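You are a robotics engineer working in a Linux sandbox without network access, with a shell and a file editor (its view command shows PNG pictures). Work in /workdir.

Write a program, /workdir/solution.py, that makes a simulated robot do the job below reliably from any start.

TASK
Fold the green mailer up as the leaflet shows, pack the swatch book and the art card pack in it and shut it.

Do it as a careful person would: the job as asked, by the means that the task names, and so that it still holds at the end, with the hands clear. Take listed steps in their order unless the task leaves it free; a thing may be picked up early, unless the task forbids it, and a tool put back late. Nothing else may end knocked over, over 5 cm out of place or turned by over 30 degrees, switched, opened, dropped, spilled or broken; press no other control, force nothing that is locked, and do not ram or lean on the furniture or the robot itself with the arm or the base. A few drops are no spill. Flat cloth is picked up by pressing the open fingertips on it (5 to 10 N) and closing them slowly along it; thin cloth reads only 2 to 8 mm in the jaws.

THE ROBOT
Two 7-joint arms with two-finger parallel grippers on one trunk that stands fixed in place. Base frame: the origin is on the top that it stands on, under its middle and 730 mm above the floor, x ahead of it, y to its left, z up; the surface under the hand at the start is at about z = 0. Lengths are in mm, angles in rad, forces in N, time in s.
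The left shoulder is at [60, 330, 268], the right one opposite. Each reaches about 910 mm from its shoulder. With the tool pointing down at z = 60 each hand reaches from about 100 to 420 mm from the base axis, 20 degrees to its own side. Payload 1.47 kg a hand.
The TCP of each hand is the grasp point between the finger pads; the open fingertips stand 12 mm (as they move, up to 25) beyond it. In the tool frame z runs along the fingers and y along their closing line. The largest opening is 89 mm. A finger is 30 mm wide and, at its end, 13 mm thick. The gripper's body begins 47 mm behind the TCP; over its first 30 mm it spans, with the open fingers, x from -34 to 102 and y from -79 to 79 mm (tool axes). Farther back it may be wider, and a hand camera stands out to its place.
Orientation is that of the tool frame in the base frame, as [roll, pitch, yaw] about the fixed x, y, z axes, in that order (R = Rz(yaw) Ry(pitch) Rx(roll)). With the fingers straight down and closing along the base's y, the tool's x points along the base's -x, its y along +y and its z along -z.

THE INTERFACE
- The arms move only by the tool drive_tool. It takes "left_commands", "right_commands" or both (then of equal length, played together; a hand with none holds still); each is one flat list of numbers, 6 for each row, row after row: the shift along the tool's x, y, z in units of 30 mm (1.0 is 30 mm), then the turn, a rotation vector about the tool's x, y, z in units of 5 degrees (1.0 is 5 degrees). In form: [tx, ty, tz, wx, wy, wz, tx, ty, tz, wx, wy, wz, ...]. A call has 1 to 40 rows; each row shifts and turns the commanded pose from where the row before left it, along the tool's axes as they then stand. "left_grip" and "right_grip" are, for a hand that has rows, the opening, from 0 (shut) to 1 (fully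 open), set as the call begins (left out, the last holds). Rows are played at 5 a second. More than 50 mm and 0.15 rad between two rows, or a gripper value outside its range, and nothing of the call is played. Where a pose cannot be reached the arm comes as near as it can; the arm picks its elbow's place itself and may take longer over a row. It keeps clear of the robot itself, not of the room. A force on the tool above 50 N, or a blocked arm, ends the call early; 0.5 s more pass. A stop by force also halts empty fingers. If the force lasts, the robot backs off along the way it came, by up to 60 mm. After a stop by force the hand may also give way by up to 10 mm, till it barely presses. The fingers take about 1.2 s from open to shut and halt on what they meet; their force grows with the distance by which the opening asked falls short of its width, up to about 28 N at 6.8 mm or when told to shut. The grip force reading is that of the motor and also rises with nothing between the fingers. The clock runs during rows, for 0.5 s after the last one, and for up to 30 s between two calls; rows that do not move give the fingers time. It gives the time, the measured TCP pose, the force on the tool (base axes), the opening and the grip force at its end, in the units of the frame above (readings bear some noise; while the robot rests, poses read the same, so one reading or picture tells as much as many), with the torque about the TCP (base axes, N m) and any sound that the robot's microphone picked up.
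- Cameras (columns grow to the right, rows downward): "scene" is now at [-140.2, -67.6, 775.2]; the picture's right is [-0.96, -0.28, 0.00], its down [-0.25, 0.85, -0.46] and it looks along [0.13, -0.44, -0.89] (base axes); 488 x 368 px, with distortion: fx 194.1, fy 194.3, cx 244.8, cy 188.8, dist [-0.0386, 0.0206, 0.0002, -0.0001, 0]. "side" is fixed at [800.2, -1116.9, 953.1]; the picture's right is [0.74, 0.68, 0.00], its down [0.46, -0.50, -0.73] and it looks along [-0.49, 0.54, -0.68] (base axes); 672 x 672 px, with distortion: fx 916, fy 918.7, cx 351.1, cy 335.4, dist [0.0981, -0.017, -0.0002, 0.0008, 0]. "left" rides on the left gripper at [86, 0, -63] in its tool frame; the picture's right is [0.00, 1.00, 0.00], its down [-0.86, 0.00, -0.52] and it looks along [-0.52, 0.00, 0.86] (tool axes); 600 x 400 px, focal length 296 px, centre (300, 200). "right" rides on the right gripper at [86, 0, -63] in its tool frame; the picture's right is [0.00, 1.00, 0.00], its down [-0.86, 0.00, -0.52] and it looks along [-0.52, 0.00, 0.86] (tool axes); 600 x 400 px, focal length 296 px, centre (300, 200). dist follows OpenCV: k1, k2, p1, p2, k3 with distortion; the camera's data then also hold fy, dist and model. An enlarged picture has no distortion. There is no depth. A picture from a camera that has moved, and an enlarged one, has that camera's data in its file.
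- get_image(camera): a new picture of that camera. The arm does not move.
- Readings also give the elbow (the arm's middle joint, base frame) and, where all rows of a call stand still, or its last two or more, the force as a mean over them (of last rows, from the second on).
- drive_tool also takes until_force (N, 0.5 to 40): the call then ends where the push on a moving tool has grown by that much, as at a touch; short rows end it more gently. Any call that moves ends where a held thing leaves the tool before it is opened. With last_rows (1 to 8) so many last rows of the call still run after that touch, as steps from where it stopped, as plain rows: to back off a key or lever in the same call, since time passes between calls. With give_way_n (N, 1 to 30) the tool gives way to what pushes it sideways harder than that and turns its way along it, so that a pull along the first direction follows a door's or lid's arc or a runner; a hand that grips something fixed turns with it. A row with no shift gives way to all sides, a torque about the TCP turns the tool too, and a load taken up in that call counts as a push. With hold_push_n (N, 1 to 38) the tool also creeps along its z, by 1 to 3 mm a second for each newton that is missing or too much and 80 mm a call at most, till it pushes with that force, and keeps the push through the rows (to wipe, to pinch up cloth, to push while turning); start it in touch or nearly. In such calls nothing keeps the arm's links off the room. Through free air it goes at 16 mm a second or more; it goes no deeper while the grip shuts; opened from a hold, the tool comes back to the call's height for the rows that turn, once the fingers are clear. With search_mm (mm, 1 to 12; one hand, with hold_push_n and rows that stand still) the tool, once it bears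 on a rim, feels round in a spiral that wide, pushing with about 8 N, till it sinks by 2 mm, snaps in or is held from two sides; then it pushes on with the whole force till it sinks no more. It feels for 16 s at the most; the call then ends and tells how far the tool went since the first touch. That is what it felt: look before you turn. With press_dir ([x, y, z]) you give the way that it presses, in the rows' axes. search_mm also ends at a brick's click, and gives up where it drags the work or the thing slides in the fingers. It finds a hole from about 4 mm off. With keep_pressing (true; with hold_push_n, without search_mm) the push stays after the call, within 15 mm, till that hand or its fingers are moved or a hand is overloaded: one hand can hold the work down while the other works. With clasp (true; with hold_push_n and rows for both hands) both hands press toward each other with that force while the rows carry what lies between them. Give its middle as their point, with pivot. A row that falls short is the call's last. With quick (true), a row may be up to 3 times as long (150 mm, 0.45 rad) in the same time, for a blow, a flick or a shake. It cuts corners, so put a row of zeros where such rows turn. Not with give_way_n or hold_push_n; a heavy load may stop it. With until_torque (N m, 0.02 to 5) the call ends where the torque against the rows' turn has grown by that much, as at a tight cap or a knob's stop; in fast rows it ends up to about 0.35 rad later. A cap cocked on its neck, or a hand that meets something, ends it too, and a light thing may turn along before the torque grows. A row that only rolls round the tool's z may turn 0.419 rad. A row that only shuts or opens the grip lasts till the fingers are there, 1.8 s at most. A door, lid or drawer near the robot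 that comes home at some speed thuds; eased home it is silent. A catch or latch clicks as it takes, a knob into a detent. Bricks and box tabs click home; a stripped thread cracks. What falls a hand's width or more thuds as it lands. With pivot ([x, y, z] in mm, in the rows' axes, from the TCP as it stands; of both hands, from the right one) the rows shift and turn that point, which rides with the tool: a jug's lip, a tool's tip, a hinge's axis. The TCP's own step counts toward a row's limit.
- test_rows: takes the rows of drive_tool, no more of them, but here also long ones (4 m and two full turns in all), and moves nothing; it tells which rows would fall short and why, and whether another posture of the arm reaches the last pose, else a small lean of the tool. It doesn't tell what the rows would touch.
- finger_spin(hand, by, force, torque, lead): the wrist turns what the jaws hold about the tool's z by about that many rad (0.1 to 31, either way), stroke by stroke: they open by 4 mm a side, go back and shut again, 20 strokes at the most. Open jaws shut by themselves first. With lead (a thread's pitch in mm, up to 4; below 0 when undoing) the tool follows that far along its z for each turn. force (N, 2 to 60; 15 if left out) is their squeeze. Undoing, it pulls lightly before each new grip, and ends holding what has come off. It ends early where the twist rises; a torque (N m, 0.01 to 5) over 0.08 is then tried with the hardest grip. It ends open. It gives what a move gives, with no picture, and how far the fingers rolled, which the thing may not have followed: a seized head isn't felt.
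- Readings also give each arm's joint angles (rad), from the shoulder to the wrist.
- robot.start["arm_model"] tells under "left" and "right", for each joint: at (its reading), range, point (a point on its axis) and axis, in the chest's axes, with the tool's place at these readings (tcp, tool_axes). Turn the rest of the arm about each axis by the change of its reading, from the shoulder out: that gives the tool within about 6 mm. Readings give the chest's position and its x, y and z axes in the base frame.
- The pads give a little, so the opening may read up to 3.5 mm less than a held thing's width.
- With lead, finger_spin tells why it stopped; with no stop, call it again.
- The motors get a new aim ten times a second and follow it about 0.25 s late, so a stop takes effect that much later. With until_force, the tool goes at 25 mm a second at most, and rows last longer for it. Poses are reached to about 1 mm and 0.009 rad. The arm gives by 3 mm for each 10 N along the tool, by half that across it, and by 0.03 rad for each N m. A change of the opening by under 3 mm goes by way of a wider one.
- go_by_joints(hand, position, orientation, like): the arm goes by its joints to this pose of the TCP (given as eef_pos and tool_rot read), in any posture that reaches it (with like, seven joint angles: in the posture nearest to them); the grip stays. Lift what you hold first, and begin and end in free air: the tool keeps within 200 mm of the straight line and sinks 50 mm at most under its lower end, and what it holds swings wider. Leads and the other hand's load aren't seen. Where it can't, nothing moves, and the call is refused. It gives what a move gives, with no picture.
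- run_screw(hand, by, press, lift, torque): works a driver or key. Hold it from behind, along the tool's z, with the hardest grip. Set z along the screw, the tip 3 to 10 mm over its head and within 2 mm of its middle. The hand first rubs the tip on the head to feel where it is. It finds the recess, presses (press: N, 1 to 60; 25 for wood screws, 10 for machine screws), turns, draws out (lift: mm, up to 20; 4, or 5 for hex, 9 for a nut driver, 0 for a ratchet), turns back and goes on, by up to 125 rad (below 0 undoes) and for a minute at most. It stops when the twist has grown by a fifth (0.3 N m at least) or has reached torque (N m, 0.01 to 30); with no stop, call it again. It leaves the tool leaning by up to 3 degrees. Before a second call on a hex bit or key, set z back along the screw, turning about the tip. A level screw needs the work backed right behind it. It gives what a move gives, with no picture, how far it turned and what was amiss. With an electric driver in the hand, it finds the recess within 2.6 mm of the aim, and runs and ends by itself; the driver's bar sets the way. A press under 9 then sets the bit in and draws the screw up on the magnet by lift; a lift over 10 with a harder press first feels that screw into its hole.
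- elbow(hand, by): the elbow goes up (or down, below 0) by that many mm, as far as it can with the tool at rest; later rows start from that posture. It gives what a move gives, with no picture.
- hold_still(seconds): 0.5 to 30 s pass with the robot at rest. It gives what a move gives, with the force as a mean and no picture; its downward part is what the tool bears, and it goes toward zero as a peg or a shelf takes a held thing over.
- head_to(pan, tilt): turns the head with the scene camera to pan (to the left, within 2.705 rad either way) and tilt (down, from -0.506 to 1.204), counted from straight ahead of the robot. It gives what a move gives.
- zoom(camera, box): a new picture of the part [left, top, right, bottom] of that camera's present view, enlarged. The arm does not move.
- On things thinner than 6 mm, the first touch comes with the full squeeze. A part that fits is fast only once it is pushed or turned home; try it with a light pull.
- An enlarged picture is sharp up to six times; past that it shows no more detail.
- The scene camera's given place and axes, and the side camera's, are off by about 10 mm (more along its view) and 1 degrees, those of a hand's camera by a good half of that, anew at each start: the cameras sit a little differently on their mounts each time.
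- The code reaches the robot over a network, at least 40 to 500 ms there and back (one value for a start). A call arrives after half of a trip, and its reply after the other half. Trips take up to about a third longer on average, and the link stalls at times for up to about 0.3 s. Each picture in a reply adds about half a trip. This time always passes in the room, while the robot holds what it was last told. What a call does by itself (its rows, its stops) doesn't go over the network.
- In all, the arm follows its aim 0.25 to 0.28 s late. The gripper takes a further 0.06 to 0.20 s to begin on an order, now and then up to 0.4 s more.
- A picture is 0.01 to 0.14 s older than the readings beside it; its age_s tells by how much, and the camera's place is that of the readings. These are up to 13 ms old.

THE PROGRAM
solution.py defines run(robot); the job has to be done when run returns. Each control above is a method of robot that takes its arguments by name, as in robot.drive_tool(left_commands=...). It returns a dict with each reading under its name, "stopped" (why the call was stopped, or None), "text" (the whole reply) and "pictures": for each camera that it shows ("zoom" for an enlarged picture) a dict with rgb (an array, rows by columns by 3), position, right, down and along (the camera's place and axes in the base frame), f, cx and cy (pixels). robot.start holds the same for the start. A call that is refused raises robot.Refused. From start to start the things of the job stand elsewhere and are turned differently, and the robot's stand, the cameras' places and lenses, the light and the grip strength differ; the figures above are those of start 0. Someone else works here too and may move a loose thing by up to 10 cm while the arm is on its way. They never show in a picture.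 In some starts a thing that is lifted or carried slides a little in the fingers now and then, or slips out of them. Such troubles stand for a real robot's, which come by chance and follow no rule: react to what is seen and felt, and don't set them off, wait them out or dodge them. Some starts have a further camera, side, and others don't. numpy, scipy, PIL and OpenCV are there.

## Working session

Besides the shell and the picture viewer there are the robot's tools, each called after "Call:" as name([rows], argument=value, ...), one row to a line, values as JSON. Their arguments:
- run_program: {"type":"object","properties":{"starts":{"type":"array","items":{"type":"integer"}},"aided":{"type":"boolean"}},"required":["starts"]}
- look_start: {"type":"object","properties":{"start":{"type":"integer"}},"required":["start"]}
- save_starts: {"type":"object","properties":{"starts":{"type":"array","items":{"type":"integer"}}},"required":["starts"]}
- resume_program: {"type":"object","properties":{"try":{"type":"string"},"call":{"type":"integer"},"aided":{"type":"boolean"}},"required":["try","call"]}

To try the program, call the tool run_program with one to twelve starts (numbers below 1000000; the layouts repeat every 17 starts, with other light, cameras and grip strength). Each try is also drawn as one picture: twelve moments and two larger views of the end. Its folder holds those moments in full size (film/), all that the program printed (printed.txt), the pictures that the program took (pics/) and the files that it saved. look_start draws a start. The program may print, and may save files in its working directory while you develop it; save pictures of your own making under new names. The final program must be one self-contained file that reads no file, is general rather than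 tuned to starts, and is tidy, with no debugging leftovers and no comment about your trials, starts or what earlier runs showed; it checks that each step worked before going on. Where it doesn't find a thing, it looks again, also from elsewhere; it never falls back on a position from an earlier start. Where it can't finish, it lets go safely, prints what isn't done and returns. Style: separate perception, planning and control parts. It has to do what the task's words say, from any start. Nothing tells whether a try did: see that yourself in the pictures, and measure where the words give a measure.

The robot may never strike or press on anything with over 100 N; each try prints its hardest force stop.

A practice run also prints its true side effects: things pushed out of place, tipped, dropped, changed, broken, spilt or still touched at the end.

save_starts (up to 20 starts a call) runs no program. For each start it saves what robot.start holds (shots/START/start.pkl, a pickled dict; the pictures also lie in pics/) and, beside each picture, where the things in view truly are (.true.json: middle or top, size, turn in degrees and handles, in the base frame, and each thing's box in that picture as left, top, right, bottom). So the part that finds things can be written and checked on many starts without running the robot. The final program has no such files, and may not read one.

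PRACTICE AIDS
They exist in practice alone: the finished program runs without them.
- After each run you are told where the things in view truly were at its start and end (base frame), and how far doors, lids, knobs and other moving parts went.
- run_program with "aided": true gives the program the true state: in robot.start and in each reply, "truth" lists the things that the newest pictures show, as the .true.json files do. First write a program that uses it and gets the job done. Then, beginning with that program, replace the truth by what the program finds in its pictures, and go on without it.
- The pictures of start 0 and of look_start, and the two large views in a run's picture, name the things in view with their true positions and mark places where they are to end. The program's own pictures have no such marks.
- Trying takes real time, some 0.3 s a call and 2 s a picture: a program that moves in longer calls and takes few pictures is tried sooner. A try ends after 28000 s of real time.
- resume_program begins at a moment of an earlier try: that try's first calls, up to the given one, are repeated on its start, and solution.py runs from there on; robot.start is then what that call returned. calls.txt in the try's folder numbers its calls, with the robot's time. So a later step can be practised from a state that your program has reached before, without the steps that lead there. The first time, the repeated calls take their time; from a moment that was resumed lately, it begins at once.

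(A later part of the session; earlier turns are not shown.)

```bash
cd /workdir && cat src/32_ways.py src/60_job.py
```

```text
# ======================================================================================
# Planning: the ways of the hands on the mailer
# ======================================================================================
# Ways are laid out in the mailer's frame with the left hand at work and the right one
# holding, and are mirrored for the other side. Card springs back to a little over half
# of the angle that it was bent to, so each crease is bent far past the angle it is to keep.

FINGERTIP = np.array([0, 0, TIP])
CAMERA_EDGE, FAR_EDGE = FINGERTIP + 16 * X, FINGERTIP - 16 * X
FRONT_CREASE, BACK_CREASE = np.array([0, -HALF_DEPTH, 0]), np.array([0, HALF_DEPTH, 0])
WALL = -FRONT_EDGE - HALF_DEPTH


@dataclass
class Stroke:
    """One move: its way, the mm of each row, the opening set at its start and rows of rest at its end."""
    way: list
    step: float = 30
    opening: float = None
    rest: int = 0


def hand_axes(camera, toward=0, by=0):
    """Fingers down, with the camera toward one heading and the wrist leaning toward another."""
    return turn(heading(toward + 90), by) @ axes_from(-Z, heading(camera - 90))


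def rising(direction, angle):
    return direction * np.cos(np.radians(angle)) + Z * np.sin(np.radians(angle))


def backed(tool, distance):
    return moved(tool, -distance * tool[:3, 2])


def mirrored(tool, side):
    return np.diag([side, 1, 1, 1]) @ tool @ np.diag([1, side, 1, 1])


def laid_out(strokes, frame, side):
    return [replace(stroke, way=[frame @ mirrored(tool, side) for tool in stroke.way]) for stroke in strokes]


def whole_way(strokes):
    return [tool for stroke in strokes for tool in stroke.way]


def station(x, y, yaw, side):
    return flat_pose(x, side * y, 90 + side * (yaw - 90))


def pressing(point, camera, toward=0, by=0):
    return placed(hand_axes(camera, toward, by), point, FINGERTIP)


BASE_PRESS = pressing((-27, 34, CARD), 190, 180, 14)
BACK_PRESS = pressing((62, 88, CARD), 90, 90, 12)
FLAP_PRESS = pressing((-192, -14, CARD), 180, -90, 19)
RIM_PRESS = pressing((84, 0, 66), -90, -90, 10)
LID_PRESS = pressing((0, -38, 68), 0)


def wall_grip(along, height, lean):
    """A grip on the front wall from its edge, in the frame of the flat blank."""
    return placed(axes_from(turn(Z, -lean) @ Y, Z), FRONT_CREASE + (along, -height, CARD / 2), FINGERTIP)


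SWING_GRIP, HOLDING_GRIP = wall_grip(-55, 22, 5), wall_grip(-48, 24, 7)


def held(frame, angle, grip):
    """The pose of the hand that holds the front wall at this angle."""
    return frame @ panel_frame("front", {"front": angle}) @ grip


def over_wall(tool, frame):
    """The way from a grip on the front wall up into free air."""
    return [backed(tool, 48), moved(backed(tool, 85), -30 * frame[:3, 1])]


def at_front_edge(gap, height=0):
    return placed(hand_axes(90), (22, FRONT_EDGE - gap, height), CAMERA_EDGE)


def front_lift():
    """Rubs the flat front wall up by its edge, gets under it and pushes it over."""
    def pushing(offset, aside=0):
        return placed(hand_axes(90, 0, 12 * aside), FRONT_CREASE + offset + (44 + 18 * aside) * X, CAMERA_EDGE)

    rub = [placed(hand_axes(90), FRONT_CREASE + 22 * X + 50 * rising(-Y, a) + (3 * a / 38 - 3) * Z, CAMERA_EDGE)
           for a in (0, 9, 18, 28, 38)]
    under = [pushing(np.array([0, -out, up])) for out, up in
             ((68, 25), (66, 2), (54, 2), (52, 12), (49, 20), (44, 28), (37, 34))]
    arc = [pushing(38 * rising(-Y, a) + 1.5 * rising(-Y, a - 90) + 1.5 * Z, 1) for a in np.linspace(90, 150, 6)]
    clear = moved(arc[0], -25 * Y)
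    return [Stroke(rub[:1]), Stroke(rub[1:], 12), Stroke([moved(rub[-1], -18 * Y)] + under[:2]),
            Stroke(under[2:] + [pushing(np.array([0, -20, 38]), 0.5)] + arc, 12),
            Stroke(arc[::-1] + [clear, moved(clear, 70 * Z)], 20)]


def front_push(angle):
    """Pushes a front wall that stands at this angle over again."""
    def pushing(offset):
        return pressing(FRONT_CREASE + offset + (22, -16, 0), 50)

    edge = WALL * rising(-Y, angle)
    outside = pushing(edge - 9 * Y - 14 * Z)
    arc = [pushing(42 * rising(-Y, a) + 1.5 * rising(-Y, a - 90) + 1.5 * Z) for a in (90, 110, 125, 135, 150)]
    return [Stroke([moved(outside, 60 * Z), outside], opening=0), Stroke(arc, 10),
            Stroke(arc[::-1] + [pushing(np.array([0, -24, 48])), pushing(np.array([0, -28, 110]))], 20)]


def base_swing(grip):
    """For the holding hand: swings the base up about the pinned back wall, half way back, and down."""
    def swung(angle, wall):
        return held(inv(panel_frame("back", {"back": angle})), wall - angle, grip)

    up = [swung(a, 90 - a / 8) for a in range(0, 81, 10)]
    down = [swung(a, 90) for a in (30, 15, 0)] + [swung(0, a) for a in (104, 85)]
    return [Stroke(up, 15), Stroke(up[7:4:-1] + [swung(42, 85)], 20), Stroke(down, 20)]


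def off_back_wall():
    return [Stroke([moved(BACK_PRESS, shift) for shift in ((0, 0, 25), (60, 0, 50), (170, -110, 150))])]


def back_push(folds):
    """Gets behind the tuck flap, stands the lid up and pushes the back wall over.

    Gives the strokes up to the hard part, the single poses of that part, and the way out."""
    def pushing(radius, angle, drop=0, lean=0):
        aside = np.interp(angle, (35, 55, 110, 138), (-10, 20, 20, 0))
        point = BACK_CREASE + (aside, 0, 1.5 - drop) + radius * rising(Y, angle) + 2 * rising(Y, angle - 90)
        return placed(hand_axes(90, 90, lean), point, FAR_EDGE)

    edge = apply(panel_frame("tuck", folds), (0, TUCK_EDGE, 0)) - BACK_CREASE
    first = min(np.degrees(np.arctan2(edge[2], edge[1])) - 2, 78)
    behind = moved(pushing(222, first, 35), 12 * Y)
    upright_lid = [pushing(220, a, 35) for a in np.linspace(first, 85, 6)]
    slide_down = [pushing(170, 100, 0, 10), pushing(120, 110, 0, 12), pushing(70, 112, 0, 12), pushing(55, 112, 0, 12)]
    hard = [pushing(55, a, drop) for a, drop in ((152, 6), (155, 7), (157, 8), (159, 9))]
    ease = [pushing(55, a, 0, lean) for a, lean in ((140, 0), (125, 8), (110, 14), (95, 20))] + [pushing(60, 70, 0, 25)]
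    over = [pushing(120, 66, 0, 25), pushing(200, 70, 0, 15), pushing(260, 72), moved(pushing(260, 72), -150 * Y)]
    return ([Stroke([moved(behind, 80 * Z), behind], opening=0), Stroke(upright_lid + slide_down, 15),
             Stroke([pushing(55, 125, 0, 5), pushing(55, 138), pushing(55, 148, 4)], 8)],
            [Stroke(hard, 4)], [Stroke(ease, 12), Stroke(over, 20)])


def against_ear(wall, wall_angle, angle, axes, radius, height):
    """Shut fingers against the outer face of a wall's left ear."""
    name = sided(f"{wall} ear", 1)
    frame = panel_frame(name, {wall: wall_angle, name: angle})
    outward, card = -frame[:3, 2], apply(frame, PANELS[name].samples(5))
    spot = apply(frame, (EAR_CREASE + radius, np.sign(PANELS[wall].hinge[1]) * (HALF_DEPTH + height), 0))
    tool = placed(axes, spot + 45 * outward, FINGERTIP)
    for _ in range(6):
        tool = moved(tool, -outward * (block_distance(apply(inv(tool), card), hand_blocks(0)).min() - CARD / 2))
    return tool


def back_ear_push():
    way = []
    for angle in np.linspace(-42, 172, 15):
        camera, toward, by, radius, height = (np.interp(angle, (0, 80, 130), values) for values in (
            (0, -35, -52), (-8, -45, -57), (34, 33, 34), (46, 35, 31), (20, 30, 36)))
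        way.append(against_ear("back", 84, angle, hand_axes(camera, toward, by), radius, height))
    return [Stroke([moved(way[0], (35, 0, 70)), moved(way[0], (20, 0, 15)), way[0]], opening=0),
            Stroke(way[1:-3], 12), Stroke(way[-3:], 8), Stroke(way[:6:-1] + [moved(way[7], (45, 0, 50))], 20)]


def front_ear_push(wall_angle):
    way = []
    for angle in np.linspace(-15, 172, 13):
        toward, by, radius = (np.interp(angle, (0, 90, 170), values)
                              for values in ((-90, -60, -20), (8, 10, 10), (33, 33, 28)))
        way.append(against_ear("front", wall_angle, angle, hand_axes(0, toward, by), radius, 24))
    return [Stroke([moved(way[0], (10, 0, 70)), way[0]], opening=0),
            Stroke(way[1:-3], 12), Stroke(way[-3:], 8), Stroke(way[:5:-1] + [moved(way[6], (25, 0, 70))], 20)]


def astride(x, z, opening, lean=0):
    """Fingers astride the left wall and leaning outward, with the inner fingertip at (x, z)."""
    return placed(turn(Y, lean) @ hand_axes(-90, -90, 12), (x, -4, z), (0, -opening / 2, tip_length(opening)))


def under_flap(angle, out=0):
    """Shut fingers under the end of the left side flap."""
    axes = turn(X, np.interp(angle, (20, 70), (0, 12))) @ hand_axes(-90, 0, np.interp(angle, (15, 45), (28, 0)))
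    return placed(axes, np.array([HALF_LENGTH + out, -4, 1.5]) + 127 * rising(X, angle), (0, 13, TIP - 26))


def flap_lift():
    """Waits beside the flat side flap; gets under it; stands it up and lets it spring back."""
    beside, after = under_flap(15, 28), under_flap(30, 15)
    return ([Stroke([moved(beside, 70 * Z), beside], opening=0)], [Stroke([under_flap(16)], 12)],
            [Stroke([under_flap(a) for a in np.linspace(22, 92, 8)], 12),
             Stroke([under_flap(70), under_flap(50), after, moved(after, 80 * Z)], 20)])


def back_nudge():
    """Pushes the lid's wing forward. Only with the back wall upright does its ear fit under the side's rim."""
    behind, ahead = (pressing((117, y, 122), -30, -60, 16) for y in (120, 60))
    return [Stroke([moved(behind, (45, -60, 30)), moved(behind, 45 * X), behind], opening=0), Stroke([ahead], 8),
            Stroke([moved(ahead, 30 * Y)], 4), Stroke([moved(ahead, (45, 30, 0)), moved(ahead, (70, -20, 30))])]


def side_roll(folds):
    """Takes the left side from these folds to upright, and rolls its end in over the ears.

    The inner finger bends the end down close to the rim, which forces the rim flat and the ears under it.
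    The fingers close while they rise, so that the tabs slide over the base, and then draw them into the slots."""
    outer = folds[sided("outer", 1)]
    if outer > 75:
        up = [Stroke([astride(54, 90, 44, 20)], opening=44, rest=3)]
    elif folds[sided("inner", 1)] > 25:
        up = [Stroke([astride(100, 160, 86, 36), astride(92, 95, 86, 36)], opening=86),
              Stroke([astride(22, 95, 86, 36)], 8), Stroke([astride(46, 78, 52, 30)], 6, 52, 3)]
    else:
        first = under_flap(max(outer - 20, 16), 12)
        up = [Stroke([moved(first, 70 * Z), first], opening=0),
              Stroke([under_flap(a) for a in np.linspace(max(outer - 10, 22), 90, 6)], 12),
              Stroke([astride(115, 104, 0)]), Stroke([astride(104, 104, 60)], opening=60, rest=3),
              Stroke([astride(72, 104, 60, 10), astride(54, 90, 60, 22), astride(46, 73, 60, 30)], 10)]
    curl = [Stroke([astride(x, z, gap, lean)], 4, opening, rest) for x, z, gap, lean, opening, rest in (
        (58, 70, 38, 30, 38, 2), (70, 67, 23, 30, 22, 2), (70.5, 53, 21, 22, None, 0), (70, 40, 21, 10, None, 0),
        (64, 18, 28, 0, 28, 2), (70, 15, 21, 0, 19, 2), (78, 23, 11, 0, 8, 2), (78, 15, 11, 0, None, 0),
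        (70, 15, 30, 0, 30, 3))]
    return up + curl + [Stroke([backed(astride(70, 15, 30), 75)])]


def tipped(frame, side, far_side_flat):
    """The mailer tipped so that a finger fits under the edge of one side flap."""
    heel = 133 if far_side_flat else 92
    return frame @ turn_about(-side * heel * X, -side * Y, np.degrees(43 / (heel + FLAP_EDGE)))


def tuck_roll(folds):
    """Takes the tuck flap by its side and rolls it over."""
    def gripping(angle, lid):
        grip = placed(axes_from(-X, Z), (52, TUCK_CREASE + 33, CARD / 2), FINGERTIP)
        return panel_frame("tuck", {"back": folds["back"], "lid": lid, "tuck": angle}) @ grip

    way = [gripping(a, np.interp(a, (folds["tuck"], 100), (folds["lid"], -15)))
           for a in np.linspace(folds["tuck"], 125, 7)]
    ease = [gripping(100, -10), gripping(69, -10)]
    return [Stroke([moved(way[0], (70, 0, 15))], opening=54, rest=2), Stroke(way[:1]),
            Stroke(way[:1], opening=0, rest=6), Stroke(way[1:], 12), Stroke(ease),
            Stroke(ease[-1:], opening=27, rest=4), Stroke([moved(ease[-1], 90 * X)])]


def wing_fold(folds):
    """Pushes the lid's wing round from the side, which draws the back wall upright; then pinches it to the lid."""
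    def beside(before, inward, opening):
        axes = axes_from(-heading(18), -Z)
        point = (WING_CREASE - inward, LID_CREASE + 55, CARD / 2 + before)
        return panel_frame("lid", {"back": 90, "lid": folds["lid"]}) @ placed(axes, point, (0, 0, tip_length(opening)))

    push = [beside(before, inward, 0) for before, inward in (
        (-42, -75), (-42, -28), (-14, -28), (6, -28), (20, -26), (30, -14), (34, 0), (32, 14), (28, 22))]
    out = [beside(before, inward, 0) for before, inward in ((34, 0), (34, -25), (30, -48))]
    squeeze = [Stroke([beside(before, inward, opening)], 6, opening, 2) for before, inward, opening in (
        (9, 0, 44), (10, 24, 40), (7, 30, 26), (2, 32, 12.5))]
    return [Stroke([moved(push[0], 40 * Z), push[0]], opening=0), Stroke(push[1:], 10), Stroke(out),
            Stroke([beside(9, -42, 44)], opening=44, rest=4), *squeeze,
            Stroke([beside(9, 30, 44), beside(9, -50, 44)], 10, 44)]


def lid_shutting(folds):
    """Takes lid and tuck flap between the fingers, swings them down, lets the flap in and pushes the lid home."""
    def from_above(lid, before, depth, opening):
        point = (0, TUCK_CREASE - depth, CARD / 2 + before)
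        frame = panel_frame("lid", {"back": np.interp(lid, (0, 20), (88, 90)), "lid": lid})
        return frame @ placed(axes_from(-Y, -Z), point, (0, 0, tip_length(opening)))

    def on_lid(lid, depth, across, opening):
        axes = axes_from(np.cross(across, X), across)
        point = apply(panel_frame("lid", {"back": 90, "lid": lid}), (0, TUCK_CREASE - depth, 0))
        return placed(axes, point, (0, opening / 2, tip_length(opening)))

    def spanning(lid, tuck, depth, down):
        now = {"back": 90, "lid": lid, "tuck": tuck}
        span = (apply(panel_frame("lid", now), (0, TUCK_CREASE - depth, 0))
                - apply(panel_frame("tuck", now), (0, TUCK_CREASE + down, 0)))
        return on_lid(lid, depth, unit(span), norm(span)), norm(span)

    now = folds["back"] + folds["lid"] - 88
    take = [Stroke([from_above(now * share, before, depth, opening)], 6, opening, 2)
            for share, before, depth, opening in ((1, 9, 0, 44), (0.5, 11, 18, 40), (0, 13, 27, 30))]
    swing = [from_above(10, 13, 28, 30)] + [spanning(lid, 135, 37, 37)[0] for lid in np.linspace(24, 68, 5)]
    spread = [spanning(68, 120, 35, 34), spanning(68, 104, 32, 30),
              (on_lid(69, 27, rising(Y, 12), 56), 56), (on_lid(70, 25, Y, 66), 66)]
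    home = [on_lid(lid, 22, rising(Y, -4), 66) for lid in (78, 84, 90, 94)]
    return [Stroke([from_above(now, 9, -45, 44)], opening=44, rest=4), *take, Stroke(swing, 8),
            *(Stroke([tool], 6, opening) for tool, opening in spread), Stroke(home, 6),
            Stroke([moved(home[-1], 14 * Z)], 3), Stroke([moved(home[-1], 80 * Z)])]


# ======================================================================================
# The job
# ======================================================================================

TRIES = 6


def attempt(packer, name, action, folds):
    """Tries a step, and again after a fresh look at the folds that it may have changed. Tells whether it worked."""
    for tried in range(TRIES):
        try:
            if tried:
                packer.recover(folds)
            action()
            return True
        except Trouble as trouble:
            print(f"Trying to {name}: {trouble}.")
    return False


def do_job(packer):
    steps = packer.steps()
    for name, action, folds in steps:
        if not attempt(packer, name, action, folds):
            print("Not done:", "; ".join([name] + [step[0] for step in steps]) + ".")
            return
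    print("The mailer is folded, packed and shut.")


def run(robot):
    packer = Packer(robot)
    try:
        do_job(packer)
    finally:
        with suppress(Trouble):
            packer.let_go()
```

```bash
cd /workdir && cat src/40_body.py src/44_hands.py
```

```text
# ======================================================================================
# Control: the robot's body
# ======================================================================================

HEAD_TILT = 1.1


class Body:
    """The robot's controls in terms of poses, and its cameras in terms of views."""

    def __init__(self, robot):
        self.robot, self.reading = robot, robot.start
        self.aim = {arm: self.tool(arm) for arm in ARM_NAME}
        self.seats = Seats()
        self.last_look, self.head_pan = {}, None
        self.clicks = 0

    def call(self, control, **arguments):
        try:
            reply = getattr(self.robot, control)(**arguments)
        except self.robot.Refused as refusal:
            raise Trouble(f"{control} was refused: {refusal}") from None
        if "left_eef_pos" in reply:
            self.reading = reply
        self.clicks += sum(line.count("click") for line in reply["text"].splitlines() if line.startswith("heard"))
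        return reply

    def read(self, arm, name):
        return np.array(self.reading[f"{ARM_NAME[arm]}_{name}"], float)

    def tool(self, arm):
        return pose(Rotation.from_euler("xyz", self.read(arm, "tool_rot")).as_matrix(), self.read(arm, "eef_pos"))

    def joints(self, arm):
        return self.read(arm, "joint angles")

    def force(self, arm):
        return self.read(arm, "ft_force")

    def opening(self, arm):
        return float(np.clip(self.read(arm, "width"), 0, FULL_OPENING))

    def rows(self, poses):
        steps = [difference(a, b) for a, b in zip(poses, poses[1:])]
        return [float(n) for a, (shift, spin) in zip(poses, steps)
                for n in (*(shift @ a[:3, :3] / 30), *(np.degrees(spin) / 5))]

    def move(self, arm, way, step=30, opening=None, rest=0, loaded=False, **options):
        """Drives along a way, then rests for some rows. Tells whether a touch that was asked for ended it.

        A pose out of reach is passed over. A load that leaves the fingers ends the move if `loaded`."""
        way = [way] if isinstance(way, np.ndarray) else list(way)
        name = ARM_NAME[arm]
        if opening is not None:
            options[f"{name}_grip"] = float(np.clip(opening / FULL_OPENING, 0, 1))
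        ahead = subdivided([self.aim[arm]] + way, step, 0.12)[1:] + way[-1:] * rest
        whole, first_joints, hindered = [self.aim[arm]] + way, self.joints(arm), False
        for _ in range(6 + len(ahead) // 40):
            part, ahead = ahead[:40], ahead[40:]
            reply = self.call("drive_tool", **{f"{name}_commands": self.rows([self.aim[arm]] + part)}, **options)
            stopped = reply["stopped"] or ""
            if stopped or "short" in reply["text"]:
                done = self.resume_from_stop(arm, part, bool(stopped))
                if "as was asked" in stopped:
                    return True
                if stopped and (loaded or "left the tool" not in stopped):
                    self.give_up(arm, stopped)
                hindered = not stopped or hindered
                ahead = part[done + (not stopped):] + ahead
                if ahead:
                    ahead[:1] = subdivided([self.aim[arm], ahead[0]], step, 0.12)[1:]
                elif apart(self.aim[arm], way[-1]) > 10:
                    raise Trouble(f"the {name} hand fell short")
            else:
                self.aim[arm] = part[-1]
            if not ahead:
                if hindered and np.abs(track(arm, first_joints[None], whole)[0][-1] - self.joints(arm)).max() > 0.8:
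                    self.raise_elbow(arm)
                return False
        raise Trouble(f"the {name} hand was stopped again and again")

    def raise_elbow(self, arm):
        """Brings the elbow back up from where the arm has swung it to get round something."""
        with suppress(Trouble):
            self.call("elbow", hand=ARM_NAME[arm], by=200)

    def give_up(self, arm, stopped):
        if "arm on something" in stopped:
            self.raise_elbow(arm)
        raise Trouble(stopped.split(";")[0])

    def resume_from_stop(self, arm, part, both):
        """After a stop the commanded pose is the measured one. Tells which row had been reached."""
        for each in ARM_NAME if both else [arm]:
            self.aim[each] = self.tool(each)
        return int(np.argmin([apart(self.aim[arm], row) for row in part]))

    def shift(self, arm, by, **options):
        return self.move(arm, moved(self.aim[arm], by), **options)

    def touch(self, arm, by, force):
        return self.shift(arm, by, step=3, until_force=force)

    def grip(self, arm, opening):
        rest = 2 + int(abs(self.opening(arm) - opening) / 14)
        self.move(arm, self.aim[arm], opening=opening, rest=rest)

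    def swing(self, arm, target, joints):
        """Goes to a pose by the joints. Tells whether the arm found a way."""
        try:
            reply = self.call("go_by_joints", hand=ARM_NAME[arm], position=target[:3, 3].tolist(), like=joints.tolist(),
                              orientation=Rotation.from_matrix(target[:3, :3]).as_euler("xyz").tolist())
        except Trouble:
            return False
        self.aim[arm] = self.tool(arm) if reply["stopped"] else target
        if reply["stopped"]:
            self.give_up(arm, reply["stopped"])
        return True

    def balls(self, arm):
        return all_balls(arm, self.joints(arm), self.opening(arm))

    def view(self, camera, picture):
        centres, radii, blocks = [], [], []
        for arm in ARM_NAME:
            arm_centres, arm_radii = arm_balls(arm, self.joints(arm)[None])
            shown = len(arm_radii) - 6 * (camera == ARM_NAME[arm])
            centres += list(arm_centres[0, :shown])
            radii += list(arm_radii[:shown])
            blocks += [apply(self.tool(arm), block_corners(block + np.tile([-2, 2], 3)))
                       for block in hand_blocks(self.opening(arm))]
        for a, b, radius in MAST + [column(1), column(-1)]:
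            line = np.linspace(a, b, int(1.5 * norm(b - a) / radius) + 2)
            centres += list(line)
            radii += [radius] * len(line)
        return View(camera, picture, self.seats, (centres, radii), blocks)

    def carrier(self, camera):
        """The pose of what a camera rides on, the head aside."""
        return next((self.tool(arm) for arm, name in ARM_NAME.items() if name == camera), np.eye(4))

    def look(self, camera):
        view = self.view(camera, self.call("get_image", camera=camera)["pictures"][camera])
        self.last_look[camera] = view, self.carrier(camera)
        return view

    def turn_head(self, pan):
        if pan != self.head_pan:
            self.call("head_to", pan=pan, tilt=HEAD_TILT)
            self.head_pan = pan
            self.last_look.pop("scene", None)

    def zoom(self, camera, point, radius):
        """An enlarged picture of the space round a point."""
        if camera not in self.last_look:
            self.look(camera)
        whole, carrier = self.last_look[camera]
        point = apply(carrier @ inv(self.carrier(camera)), point)
        size = np.array(whole.shape[::-1])
        half = np.minimum(size / size[1] * whole.focal * radius / max(whole.local(point)[2], 1), size / 2)
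        middle = np.clip(whole.project(point), half, size - half)
        box = [int(n) for n in (*(middle - half), *(middle + half))]
        return self.view(camera, self.call("zoom", camera=camera, box=box)["pictures"]["zoom"])


# ======================================================================================
# Control: the hands
# ======================================================================================

class Hands:
    """Takes the hands to their work and back, and presses and holds with them."""

    def __init__(self, body, sight):
        self.body, self.sight = body, sight
        self.holder, self.grip, self.place, self.wall = None, None, None, None

    def room(self, arm, way):
        """There is room to the side where the arm stands already or where its work lies."""
        centres, radii = self.body.balls(arm)
        farthest = max(abs(tool[1, 3]) for tool in way)
        width = max(465, (np.abs(centres[:, 1]) + radii).max() + 15, farthest + 150 if farthest > 370 else 0)
        joints = stand_back(-arm)[-1][1] if self.is_crossing(arm, way) else self.body.joints(-arm)
        other_centres, other_radii = all_balls(-arm, joints, self.body.opening(-arm))
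        other_centres, other_radii = np.vstack([shoulder(-arm), other_centres]), np.append(0, other_radii)
        other_radii[:2] = SHOULDER_BERTH
        return Room(other_centres, other_radii, self.sight.obstacles(), width, self.body.opening(arm))

    def is_crossing(self, arm, way):
        """Whether the other arm is perched and will have to stand back for this way."""
        return min(arm * tool[1, 3] for tool in way) < -90 and self.is_at(-arm, perch(-arm))

    def transfer(self, arm, way, barred=()):
        height = max(130, way[0][2, 3] + 15) if len(way) > 1 else 0
        return plan_transfer(arm, self.body.joints(arm), self.body.aim[arm], way, self.room(arm, way), height, barred)

    def quality(self, arm, way, to_beat):
        """The margin on a way and, unless that is too small already, on getting there."""
        margin = min(way_quality(arm, way, self.room(arm, way)), AMPLE)
        return min(margin, self.transfer(arm, way).margin + 12) if margin > max(to_beat, -30) else margin

    def best_way(self, options):
        """Of options that begin with arm and way, the first that leaves enough room, or else the roomiest."""
        best = (-np.inf, None)
        for rank, option in enumerate(options):
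            quality = self.quality(*option[:2], best[0] + 3)
            if quality > best[0] + 3:
                best = (quality, option)
            if best[0] > AMPLE - 12 - 0.1 * rank:
                break
        if best[0] < -10:
            raise Trouble("neither hand has room")
        return best[1]

    def enter(self, arm, way, opening=None):
        """Goes to the first pose of a way, in a posture that suits the whole of it."""
        body, barred = self.body, []
        if self.is_at(arm, stand_back(arm)[-1][0]):
            body.swing(arm, *stand_back(arm)[0])
        for _ in range(5):
            if self.is_crossing(arm, way) or barred and self.is_at(-arm, perch(-arm)):
                for stage in stand_back(-arm):
                    body.swing(-arm, *stage)
            transfer = self.transfer(arm, way, barred)
            if transfer.margin < 0 and len(way) > 1 and not self.is_at(arm, perch(arm)):
                self.perch(arm)
            elif transfer.margin < -28:
                break
            elif self.make_transfer(arm, transfer, opening):
                return
            else:
                barred.append(transfer.entry[0])
        raise Trouble(f"the {ARM_NAME[arm]} arm has no clear way")

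    def approach(self, arm, way, opening=None):
        """Enters a way that leads to the mailer, and makes sure that the mailer is still there."""
        self.enter(arm, way, opening)
        if not self.holder:
            self.sight.confirm()

    def make_transfer(self, arm, transfer, opening):
        """Tells whether the arm found its way."""
        if transfer.exit:
            self.body.move(arm, transfer.exit)
        if not self.body.swing(arm, transfer.entry[0], transfer.joints):
            return False
        if opening is not None or apart(transfer.entry[0], transfer.entry[-1]) > 1:
            self.body.move(arm, transfer.entry[1:], opening=opening)
        return True

    def is_at(self, arm, tool):
        return apart(self.body.aim[arm], tool) < 10

    def perch(self, arm):
        if not self.is_at(arm, perch(arm)):
            self.enter(arm, [perch(arm)])

    def play(self, arm, strokes):
        for stroke in strokes:
            self.body.move(arm, stroke.way, stroke.step, stroke.opening, stroke.rest)

    def work(self, arm, strokes):
        self.approach(arm, whole_way(strokes), strokes[0].opening)
        self.play(arm, strokes)

    def land(self, arm, tool, force=3, depth=10):
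        """Lowers shut fingers onto what should be at a pose. Tells whether they met something."""
        self.body.move(arm, moved(tool, 12 * Z), opening=0, rest=2 + int(self.body.opening(arm) / 14))
        return self.body.touch(arm, -(12 + depth) * Z, force)

    def press(self, arm, tool, force):
        """Presses down at a pose without pulling sideways."""
        body = self.body
        if not self.land(arm, tool, 5):
            raise Trouble("there was nothing to press on")
        inward = unit((shoulder(arm) - tool[:3, 3]) * [1, 1, 0])
        body.shift(arm, force * (0.08 * inward - 0.16 * Z), step=4)
        for _ in range(8):
            felt = body.force(arm)
            if felt[2] > 0.85 * force:
                return
            body.shift(arm, [*(0.25 * felt[:2]), -np.clip(0.16 * (force - felt[2]), 1, 2.2)], step=4)
        raise Trouble("what was to be pressed gave way")

    def bear_down(self, arm, force, rounds):
        """Goes down in short steps till the push has reached a force."""
        for _ in range(rounds):
            missing = force - self.body.force(arm)[2]
            if missing < 1:
                return
            self.body.shift(arm, -np.clip(missing / 3.5, 1.5, 4) * Z, step=2)

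    def lift_off(self, arm, height=80):
        self.body.move(arm, lifted_off(arm, self.body.tool(arm), height), 20)

    def withdraw(self, arm):
        """Lets go of what the fingers may pinch and backs out along them."""
        body = self.body
        if arm == self.holder:
            self.holder = None
        if body.opening(arm) > 1.5:
            body.grip(arm, max(44, body.opening(arm) + 10))
        tool = body.tool(arm)
        with suppress(Trouble):
            body.move(arm, [raised(backed(tool, 30), tool[2, 3]), drawn_out(arm, raised(backed(tool, 75), 100), 270)], 12)

    def take_wall(self, arm, mailer, grip, stations):
        """Grips the front wall, in a posture from which the arm can carry the mailer to these places."""
        grip, wall = mirrored(grip, -arm), np.clip(mailer.folds["front"] + 9, 75, 88)
        tool = held(mailer.frame, wall, grip)
        way = over_wall(tool, mailer.frame)[::-1] + [tool]
        self.approach(arm, way + stations, 50)
        self.body.move(arm, way, opening=50)
        self.holder, self.grip, self.place, self.wall = arm, grip, mailer.frame, wall
        self.body.grip(arm, 0)
        self.check_hold()

    def check_hold(self):
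        if not CARD / 2 < self.body.opening(self.holder) < 3 * CARD:
            raise Trouble("the front wall is not between the fingers")

    def learn_hold(self, frame):
        """Takes over where the held mailer is seen to be, as it may have slid in the fingers."""
        self.check_hold()
        self.place, self.grip = frame, inv(held(frame, self.wall, np.eye(4))) @ self.body.aim[self.holder]

    def carry(self, frame, wall=88):
        self.body.move(self.holder, held(frame, wall, self.grip), 15)
        self.place, self.wall = frame, wall
        self.check_hold()

    def leave_wall(self):
        arm, self.holder = self.holder, None
        self.body.grip(arm, 44)
        self.body.move(arm, over_wall(self.body.aim[arm], self.place))
```

```bash
cd /workdir && cat src/30_postures.py src/42_sight.py
```

```text
# ======================================================================================
# Planning: postures and free motion
# ======================================================================================

AMPLE = 30.0
SHOULDER_BERTH = 72.0


@dataclass
class Room:
    """What one arm has to keep clear of, how far to its side there is room, and its own opening."""
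    other_centres: np.ndarray
    other_radii: np.ndarray
    things: np.ndarray
    width: float
    opening: float


@dataclass
class Transfer:
    """Rows out of the present place, a move by joints to entry[0], then rows along entry."""
    margin: float
    exit: list
    joints: np.ndarray
    entry: list


def converge(arm, joints, target, steps):
    """Least joint motion toward a pose, as the arm makes it; also the mm that remain."""
    for _ in range(steps):
        axes, tcp, joint_axes, points = kinematics(arm, joints)
        spin = Rotation.from_matrix(target[:3, :3] @ axes.transpose(0, 2, 1)).as_rotvec()
        error = np.hstack([(target[:3, 3] - tcp) / 1000, spin])[..., None]
        effect = np.concatenate([np.cross(joint_axes, tcp[:, None] - points) / 1000, joint_axes], 2)
        step = (effect @ np.linalg.solve(effect.transpose(0, 2, 1) @ effect + 1e-6 * np.eye(6), error))[..., 0]
        joints = joints + step * np.minimum(1, 0.5 / (np.abs(step).max(1, keepdims=True) + 1e-9))
    return joints, 1000 * norm(error[:, :3, 0], axis=1) + 100 * norm(error[:, 3:, 0], axis=1)


def postures(arm, target):
    """A spread of the postures in which the arm reaches a pose."""
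    toward = -arm * np.radians(bearing(target[:3, 3] - 200 * target[:3, 2] - shoulder(arm)))
    seeds = [(toward - swivel, lean, swivel, 2.0, 0, 1.1, roll)
             for swivel, lean, roll in product(np.linspace(-1.5, 1.5, 9), (-0.4, 0.4), (-2.1, 0, 2.1))]
    joints, left = converge(arm, np.array(seeds), target, 16)
    joints[:, 0::2] = wrap(joints[:, 0::2], 2 * np.pi)
    usable = (left < 1) & (joints > JOINT_LOW + 0.05).all(1) & (joints < JOINT_HIGH - 0.05).all(1)
    joints = joints[usable & (joints[:, 3] < 2.9) & (joints[:, 5] > 0.05)]
    return joints[np.unique(np.round(joints / 0.2), axis=0, return_index=True)[1]]


def track(arm, joints, way):
    """The postures (poses x starts x 7) that rows along a way lead through, and their worst miss."""
    passed, miss = [], np.zeros(len(joints))
    for target in subdivided(way, 35, 0.15):
        joints, left = converge(arm, joints, target, 2)
        passed.append(joints)
        miss = np.maximum(miss, left)
    return np.array(passed), miss


def ball_gap(centres, radii, others, other_radii):
    flat = centres.reshape(-1, 3)
    squared = (flat ** 2).sum(1)[:, None] + (others ** 2).sum(1) - 2 * flat @ others.T
    gaps = (np.sqrt(np.maximum(squared, 0)) - other_radii).min(1)
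    return (gaps.reshape(centres.shape[:2]) - radii).min(1)


def capsule_gap(centres, radii, capsules):
    return np.min([(segment_distance(centres, a, b) - radius - radii).min(1) for a, b, radius in capsules], 0)


def body_margin(centres, radii, room, posts):
    """Margin to the rest of the robot, from which an arm keeps some distance by itself."""
    gap = np.minimum(ball_gap(centres, radii, room.other_centres, room.other_radii), capsule_gap(centres, radii, posts))
    return np.minimum(2 * (gap - 13), capsule_gap(centres, radii, MAST))


def stand_gap(centres, radii, room):
    """Gap to the space round the robot's own patch of table, where a leaflet or a wall may stand."""
    x, y, z = np.moveaxis(centres, -1, 0)
    before = np.minimum(0.8 * (365 + 0.73 * z - x), 590 - x)
    behind = np.minimum(0.8 * (30 + 0.73 * z + x), 300 + x)
    return (np.min([before, behind, room.width - np.abs(y)], 0) - radii).min(1)


def arm_margin(arm, joints, room):
    """By how many mm each posture keeps the arm, without its hand, within bounds."""
    elbow = kinematics(arm, joints)[3][:, 3]
    centres, radii = arm_balls(arm, joints)
    rear_corner = np.hypot(np.maximum(centres[..., 0] + 60, 0), np.maximum(465 - np.abs(centres[..., 1]), 0)) - radii
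    folded = norm(centres[:, :2, None] - centres[:, None, 18:], axis=3) - 54 - radii[18:]
    return np.min([
        2 * rear_corner.min(1), 2 * stand_gap(centres, radii, room), elbow[:, 2] - 380,
        300 * np.minimum(joints - JOINT_LOW, JOINT_HIGH - joints).min(1) - 12, 200 * joints[:, 5],
        300 * (3.06 - joints[:, 3]), 1.5 * (folded.min((1, 2)) - 44),
        body_margin(centres[:, :-2], radii[:-2], room, [column(-arm)])], 0)


def hand_margin(axes, tcp, room):
    """By how many mm the hand clears everything in passing."""
    centres, radii = hand_balls(axes, tcp, room.opening)
    return np.min([body_margin(centres, radii, room, [column(1), column(-1)]), stand_gap(centres, radii, room),
                   (centres[..., 2] - radii).min(1) - 25, ball_gap(centres, radii, room.things, 0)], 0)


def way_margin(arm, joints, way, room):
    """The least arm margin along a way for each starting posture, and the postures at its end."""
    passed, miss = track(arm, joints, way)
    margin = arm_margin(arm, passed.reshape(-1, 7), room).reshape(passed.shape[:2]).min(0)
    return np.where(miss < 12, margin, -1000), passed[-1]


def passing_margin(way, room):
    poses = np.array(subdivided(way, 30, 0.2))
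    return hand_margin(poses[:, :3, :3], poses[:, :3, 3], room).min()


def swing_margin(arm, start, ends, room):
    """The least margin of arm and hand on a move by joints from one posture to each of several.

    A start that is already tight is held against the move less and less as it goes."""
    parts = np.linspace(0, 1, 13)[:, None, None]
    joints = (start + parts * (ends - start)).reshape(-1, 7)
    axes, tcp = kinematics(arm, joints)[:2]
    first, last = tcp[0], kinematics(arm, ends)[1]
    margins = [arm_margin(arm, joints, room) + 10, hand_margin(axes, tcp, room) - 10]
    margins = np.reshape(margins, (2, len(parts), -1))
    margins += np.maximum(AMPLE - margins[:, :1], 0) * np.maximum(1 - 2 * parts[..., 0], 0)
    tcp = tcp.reshape(len(parts), -1, 3)
    astray = 170 - norm(tcp - (first + parts * (last - first)), axis=2)
    sunk = tcp[..., 2] - np.minimum(first[2], last[:, 2]) + 45
    return np.min([*margins, astray, 2 * sunk], 0)[1:].min(0)


def drawn_out(arm, tool, radius):
    """The pose moved away from the arm's own shoulder to at least this radius."""
    out = (tool[:3, 3] - shoulder(arm)) * [1, 1, 0]
    return moved(tool, out * max(0, radius / norm(out) - 1))


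def raised(tool, height):
    return moved(tool, Z * max(0, height - tool[2, 3]))


def upright(tool):
    axis = np.cross(tool[:3, 2], -Z)
    angle = np.degrees(np.arctan2(norm(axis), -tool[2, 2]))
    return pose(turn(axis / max(norm(axis), 1e-9), angle) @ tool[:3, :3], tool[:3, 3])


def lifted_off(arm, tool, height=80):
    """The way up from a press."""
    return [moved(tool, 15 * Z), drawn_out(arm, moved(tool, height * Z), 290)]


def side_ways(arm, tool, height):
    """Short ways from a pose out into free air, the plainest first."""
    over = raised(tool, height)
    wide = drawn_out(arm, over, 320)
    homeward = moved(wide, 0.6 * (np.array([330, 170 * arm, max(height, 200)]) - wide[:3, 3]))
    return [[over], [over, wide], [over, upright(wide)], [over, homeward], [over, upright(homeward)],
            [moved(over, 80 * Z)], [moved(over, 80 * Z), raised(homeward, over[2, 3] + 80)]]


def plan_transfer(arm, joints, tool, way, room, height, barred):
    """The clearest transfer to the start of a way, in a posture that also suits the way itself.

    No move by joints ends near one of the `barred` poses."""
    wary = replace(room, other_radii=room.other_radii + 15)
    best = Transfer(-np.inf, [], joints, [])
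    exits = [([], joints, np.inf)]
    for out in side_ways(arm, tool, tool[2, 3] + 40):
        margin, after = way_margin(arm, joints[None], [tool] + out, room)
        exits.append((out, after[0], min(margin[0], passing_margin(out, room)) + 10))
    for rank, entry in enumerate(side_ways(arm, way[0], height)):
        entry = entry[::-1]
        ends = postures(arm, entry[0])
        limit = passing_margin(entry, room) + 10
        if not len(ends) or limit < best.margin or any(apart(entry[0], each) < 45 for each in barred):
            continue
        own, lasts = way_margin(arm, ends, entry + way, room)
        own = np.minimum(own, min(limit, AMPLE))
        untidy = 2 * np.abs(ends[:, 2]) + 0.1 * np.maximum(290 - arm * kinematics(arm, lasts)[3][:, 3, 1], 0)
        keep = np.argsort(untidy - own)[:14]
        ends, own, untidy = ends[keep], own[keep], untidy[keep]
        for order, (out, start, out_margin) in enumerate(exits):
            if min(own.max(), out_margin) < best.margin:
                continue
            margin = np.minimum(np.minimum(own, out_margin), swing_margin(arm, start, ends, wary))
            cost = untidy + np.abs(ends - start).max(1) + 0.5 * (rank + order)
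            k = np.argmax(margin - cost)
            if margin[k] - cost[k] > best.margin:
                best = Transfer(margin[k] - cost[k], out, ends[k], entry + way[:1])
            if best.margin > own[0] - untidy[0] - 6:
                break
        if best.margin > AMPLE - 12:
            break
    return best


def looking_poses(camera, target):
    """Tool poses that hold the hand camera at a place with a target in its clear view."""
    view = unit(np.subtract(target, camera))
    level = unit(np.cross(Z, view))
    return [placed(axes_from(turn(y, 22) @ view, y), camera, HAND_CAMERA) for y in (-level, level)]


def perch(arm):
    """Where an idle hand waits: high beside the work, with its camera on it."""
    return looking_poses((420, 270 * arm, 410), (220, 0, 40))[1]


def lookouts(arm):
    """Poses from which a hand sees what the shoulder, the mast or the lid hides from the head, with those places."""
    return [(looking_poses((310, 300 * arm, 340), (150, 570 * arm, 0))[1], (130, 610 * arm, 0)),
            (looking_poses((310, 150 * arm, 380), (120, 60 * arm, 0))[1], (110, 90 * arm, 0))]


def crosswise_look(arm):
    """A second pose with the work in view, turned far from the perch, which shows how the camera sits."""
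    return pose(hand_axes(240 * arm, 65 * arm, 38), (300, 150 * arm, 265))


def stand_back(arm):
    """Two poses and postures by which an idle arm turns its shoulder away, for the other to reach over."""
    joints = np.array([[0.3, 0.1, -0.2, 1.3, 0.3, 2.2, 1.1], [1.3, 0.17, -1.32, 1.3, 0.3, 2.2, 1.1]])
    axes, tcp = kinematics(arm, joints)[:2]
    return list(zip(map(pose, axes, tcp), joints))


def way_quality(arm, way, room):
    """The margin that the best posture keeps on a way."""
    starts = postures(arm, way[0])
    if not len(starts):
        return -np.inf
    poses = np.array(subdivided(way, 30, 0.2))
    centres, radii = hand_balls(poses[:, :3, :3], poses[:, :3, 3], room.opening)
    return min(way_margin(arm, starts, way, room)[0].max(), stand_gap(centres, radii, room).min() + 15,
               body_margin(centres, radii, room, [column(1), column(-1)]).min() + 5)


# ======================================================================================
# Control: looking
# ======================================================================================

NOWHERE = np.array([[-9e3, 0, 0]])
TABLE_LOW, TABLE_HIGH = (-80, -820), (420, 820)
CALIBRATION_REACHES = (24, 16, 12, 8, 6, 4, 3, 3)


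class Sight:
    """Takes the pictures and keeps what is known of the mailer and the things."""

    def __init__(self, body):
        self.body = body
        self.mailer, self.items, self.packed = None, {}, {}
        self.missing = {"mailer", *ITEMS}
        self.changed, self.loose = set(), set()

    def item_points(self, but=None):
        return np.vstack([NOWHERE] + [apply(frame, ITEM_POINTS) for name, frame in self.items.items() if name != but])

    def obstacles(self, but=None):
        """Points on all that lies on the table."""
        return np.vstack([self.item_points(but), self.mailer.points() if self.mailer else NOWHERE])

    def covers(self):
        frames = [*self.items.values(), *(self.mailer.frame @ frame for frame in self.packed.values())]
        return [apply(frame, 1.1 * ITEM_POINTS) for frame in frames]

    def head_zoom(self, point, radius):
        self.body.turn_head(0.0 if abs(point[1]) < 230 else 0.9 * np.sign(point[1]))
        return self.body.zoom("scene", np.asarray(point, float), radius)

    def views_of(self, point, radius):
        """Enlarged pictures of a place from the head and from the hands that wait above it."""
        cameras = [name for arm, name in ARM_NAME.items() if self.body.tool(arm)[2, 3] > 300]
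        return [self.head_zoom(point, radius)] + [self.body.zoom(camera, point, radius) for camera in cameras]

    def table_views(self):
        return ([self.head_zoom((160, y, 0), 330) for y in (480, -480, 0)]
                + [self.body.look(camera) for camera in ARM_NAME.values()])

    def find_missing(self, views):
        if "mailer" in self.missing:
            blank, share = find_blank(views)
            if share > 0.6 and self.calibrate(views, blank):
                self.missing.remove("mailer")
        for name in self.missing & set(ITEMS):
            frame = find_item(views, name, TABLE_LOW, TABLE_HIGH, self.mailer)
            if frame is not None:
                self.items[name] = frame
                self.missing.remove(name)

    # ---- the mailer ------------------------------------------------------------------

    def calibrate(self, views, blank):
        """Learns from views of the flat blank where it lies and how the cameras sit. Tells whether they agree."""
        seats = self.body.seats
        before = seats.values, seats.knowledge
        fit = MailerFit(views, blank, [15, 15, 5] + [0.01] * len(FOLDS), self.covers())
        fit.refine(CALIBRATION_REACHES, calibrating=True)
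        if fit.support > 0.8:
            self.mailer = fit.mailer
        else:
            seats.values, seats.knowledge = before
        return fit.support > 0.8

    def expect(self, folds, frame=None):
        self.mailer = Mailer(self.mailer.frame if frame is None else frame, {**self.mailer.folds, **folds})
        self.changed |= set(folds)
        self.loose |= set(folds)

    def settle(self, folds):
        """These folds are held at these angles from now on."""
        self.mailer = self.mailer.folded(folds)
        self.loose -= set(folds)

    def fold_doubt(self, fold, drift):
        if fold in self.changed:
            return max(15, min(drift, 30))
        return (8 if fold == "back" else 3) if fold in self.loose else 0.3

    def mailer_views(self, drift=0):
        points = self.mailer.points()
        middle = (points.min(0) + points.max(0)) / 2
        return self.views_of(middle, 0.9 * norm(points - middle, axis=1).max() + 25 + drift / 2)

    def fit_mailer(self, views, drift):
        doubts = {fold: self.fold_doubt(fold, drift) for fold in FOLDS}
        fit = MailerFit(views, self.mailer, [drift, drift, drift / 2, *doubts.values()], self.covers())
        for longest in (drift / 2, 6)[:1 + (drift > 30 and bool(self.loose))]:
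            if drift > 6:
                fit.slide(longest)
            for fold in FOLDS:
                if doubts[fold] > 3:
                    fit.scan(fold)
            fit.refine()
        return fit

    def observe(self, drift):
        """Finds the mailer's place and folds, within `drift` of what is expected or else farther off."""
        fit = self.fit_mailer(self.mailer_views(drift), drift)
        if fit.support < 0.68:
            fit = max(fit, self.fit_mailer(self.mailer_views(100), 100), key=lambda each: each.support)
        if fit.support < 0.45:
            raise Trouble("the mailer does not look as expected")
        self.mailer, self.changed = fit.mailer, set()

    def confirm(self):
        """A last look before a hand goes down: is the mailer still where it was?"""
        fit = MailerFit(self.mailer_views(), self.mailer, [30, 30, 15] + [1] * len(FOLDS), self.covers())
        fit.slide(32)
        if apart(fit.mailer.frame, self.mailer.frame) > 18:
            self.mailer = fit.mailer
            raise Trouble("the mailer has been moved")

    # ---- the things ------------------------------------------------------------------

    def look_at_item(self, name, arm):
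        """Updates a thing's place from a hand above it; it has to be about where it was."""
        view, known = self.body.look(ARM_NAME[arm]), self.items[name]
        frame, likeness = fit_item([view], name, known, LYING, self.mailer)
        if likeness < LIKENESS and (likeness < 0.6 or apart(frame, known) > 12):
            frame = find_item([view], name, known[:2, 3] - 120, known[:2, 3] + 120, self.mailer)
        if frame is None:
            self.missing.add(name)
            raise Trouble(f"the {name} is not where it was")
        self.items[name] = frame
        if apart(frame, known) > 35:
            raise Trouble(f"the {name} has been moved")

    def look_at_held(self, name, arm, holding):
        """The tool's pose in the frame of the held thing, which may have slid between the pads."""
        nominal, views = self.body.tool(arm) @ inv(holding), [self.body.look(ARM_NAME[arm])]
        frame, likeness = fit_item(views, name, nominal, HELD, None)
        if likeness < LIKENESS:
            frame, likeness = max((frame, likeness), fit_item(views, name, nominal, SLID, None), key=lambda fit: fit[1])
        slide = apply(inv(nominal) @ frame, ITEM_SIZE[2] / 2 * Z) - ITEM_SIZE[2] / 2 * Z
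        beyond_doubt = (slide - np.clip(slide, -3, 3)) * [1, 0, 1]
        return holding if likeness < 0.65 else moved(holding, -beyond_doubt)

    def look_in_box(self, name):
        """Checks that a thing lies flat within the walls, and gives its pose in the mailer's frame."""
        box = self.mailer.frame
        frame, likeness = fit_item(self.views_of(box[:3, 3], 110), name, self.items[name], LYING, self.mailer)
        self.items[name] = frame
        if likeness < 0.68 or not is_in_box(inv(box) @ frame):
            self.missing.add(name)
            raise Trouble(f"the {name} does not lie in the box")
        return inv(box) @ frame
```

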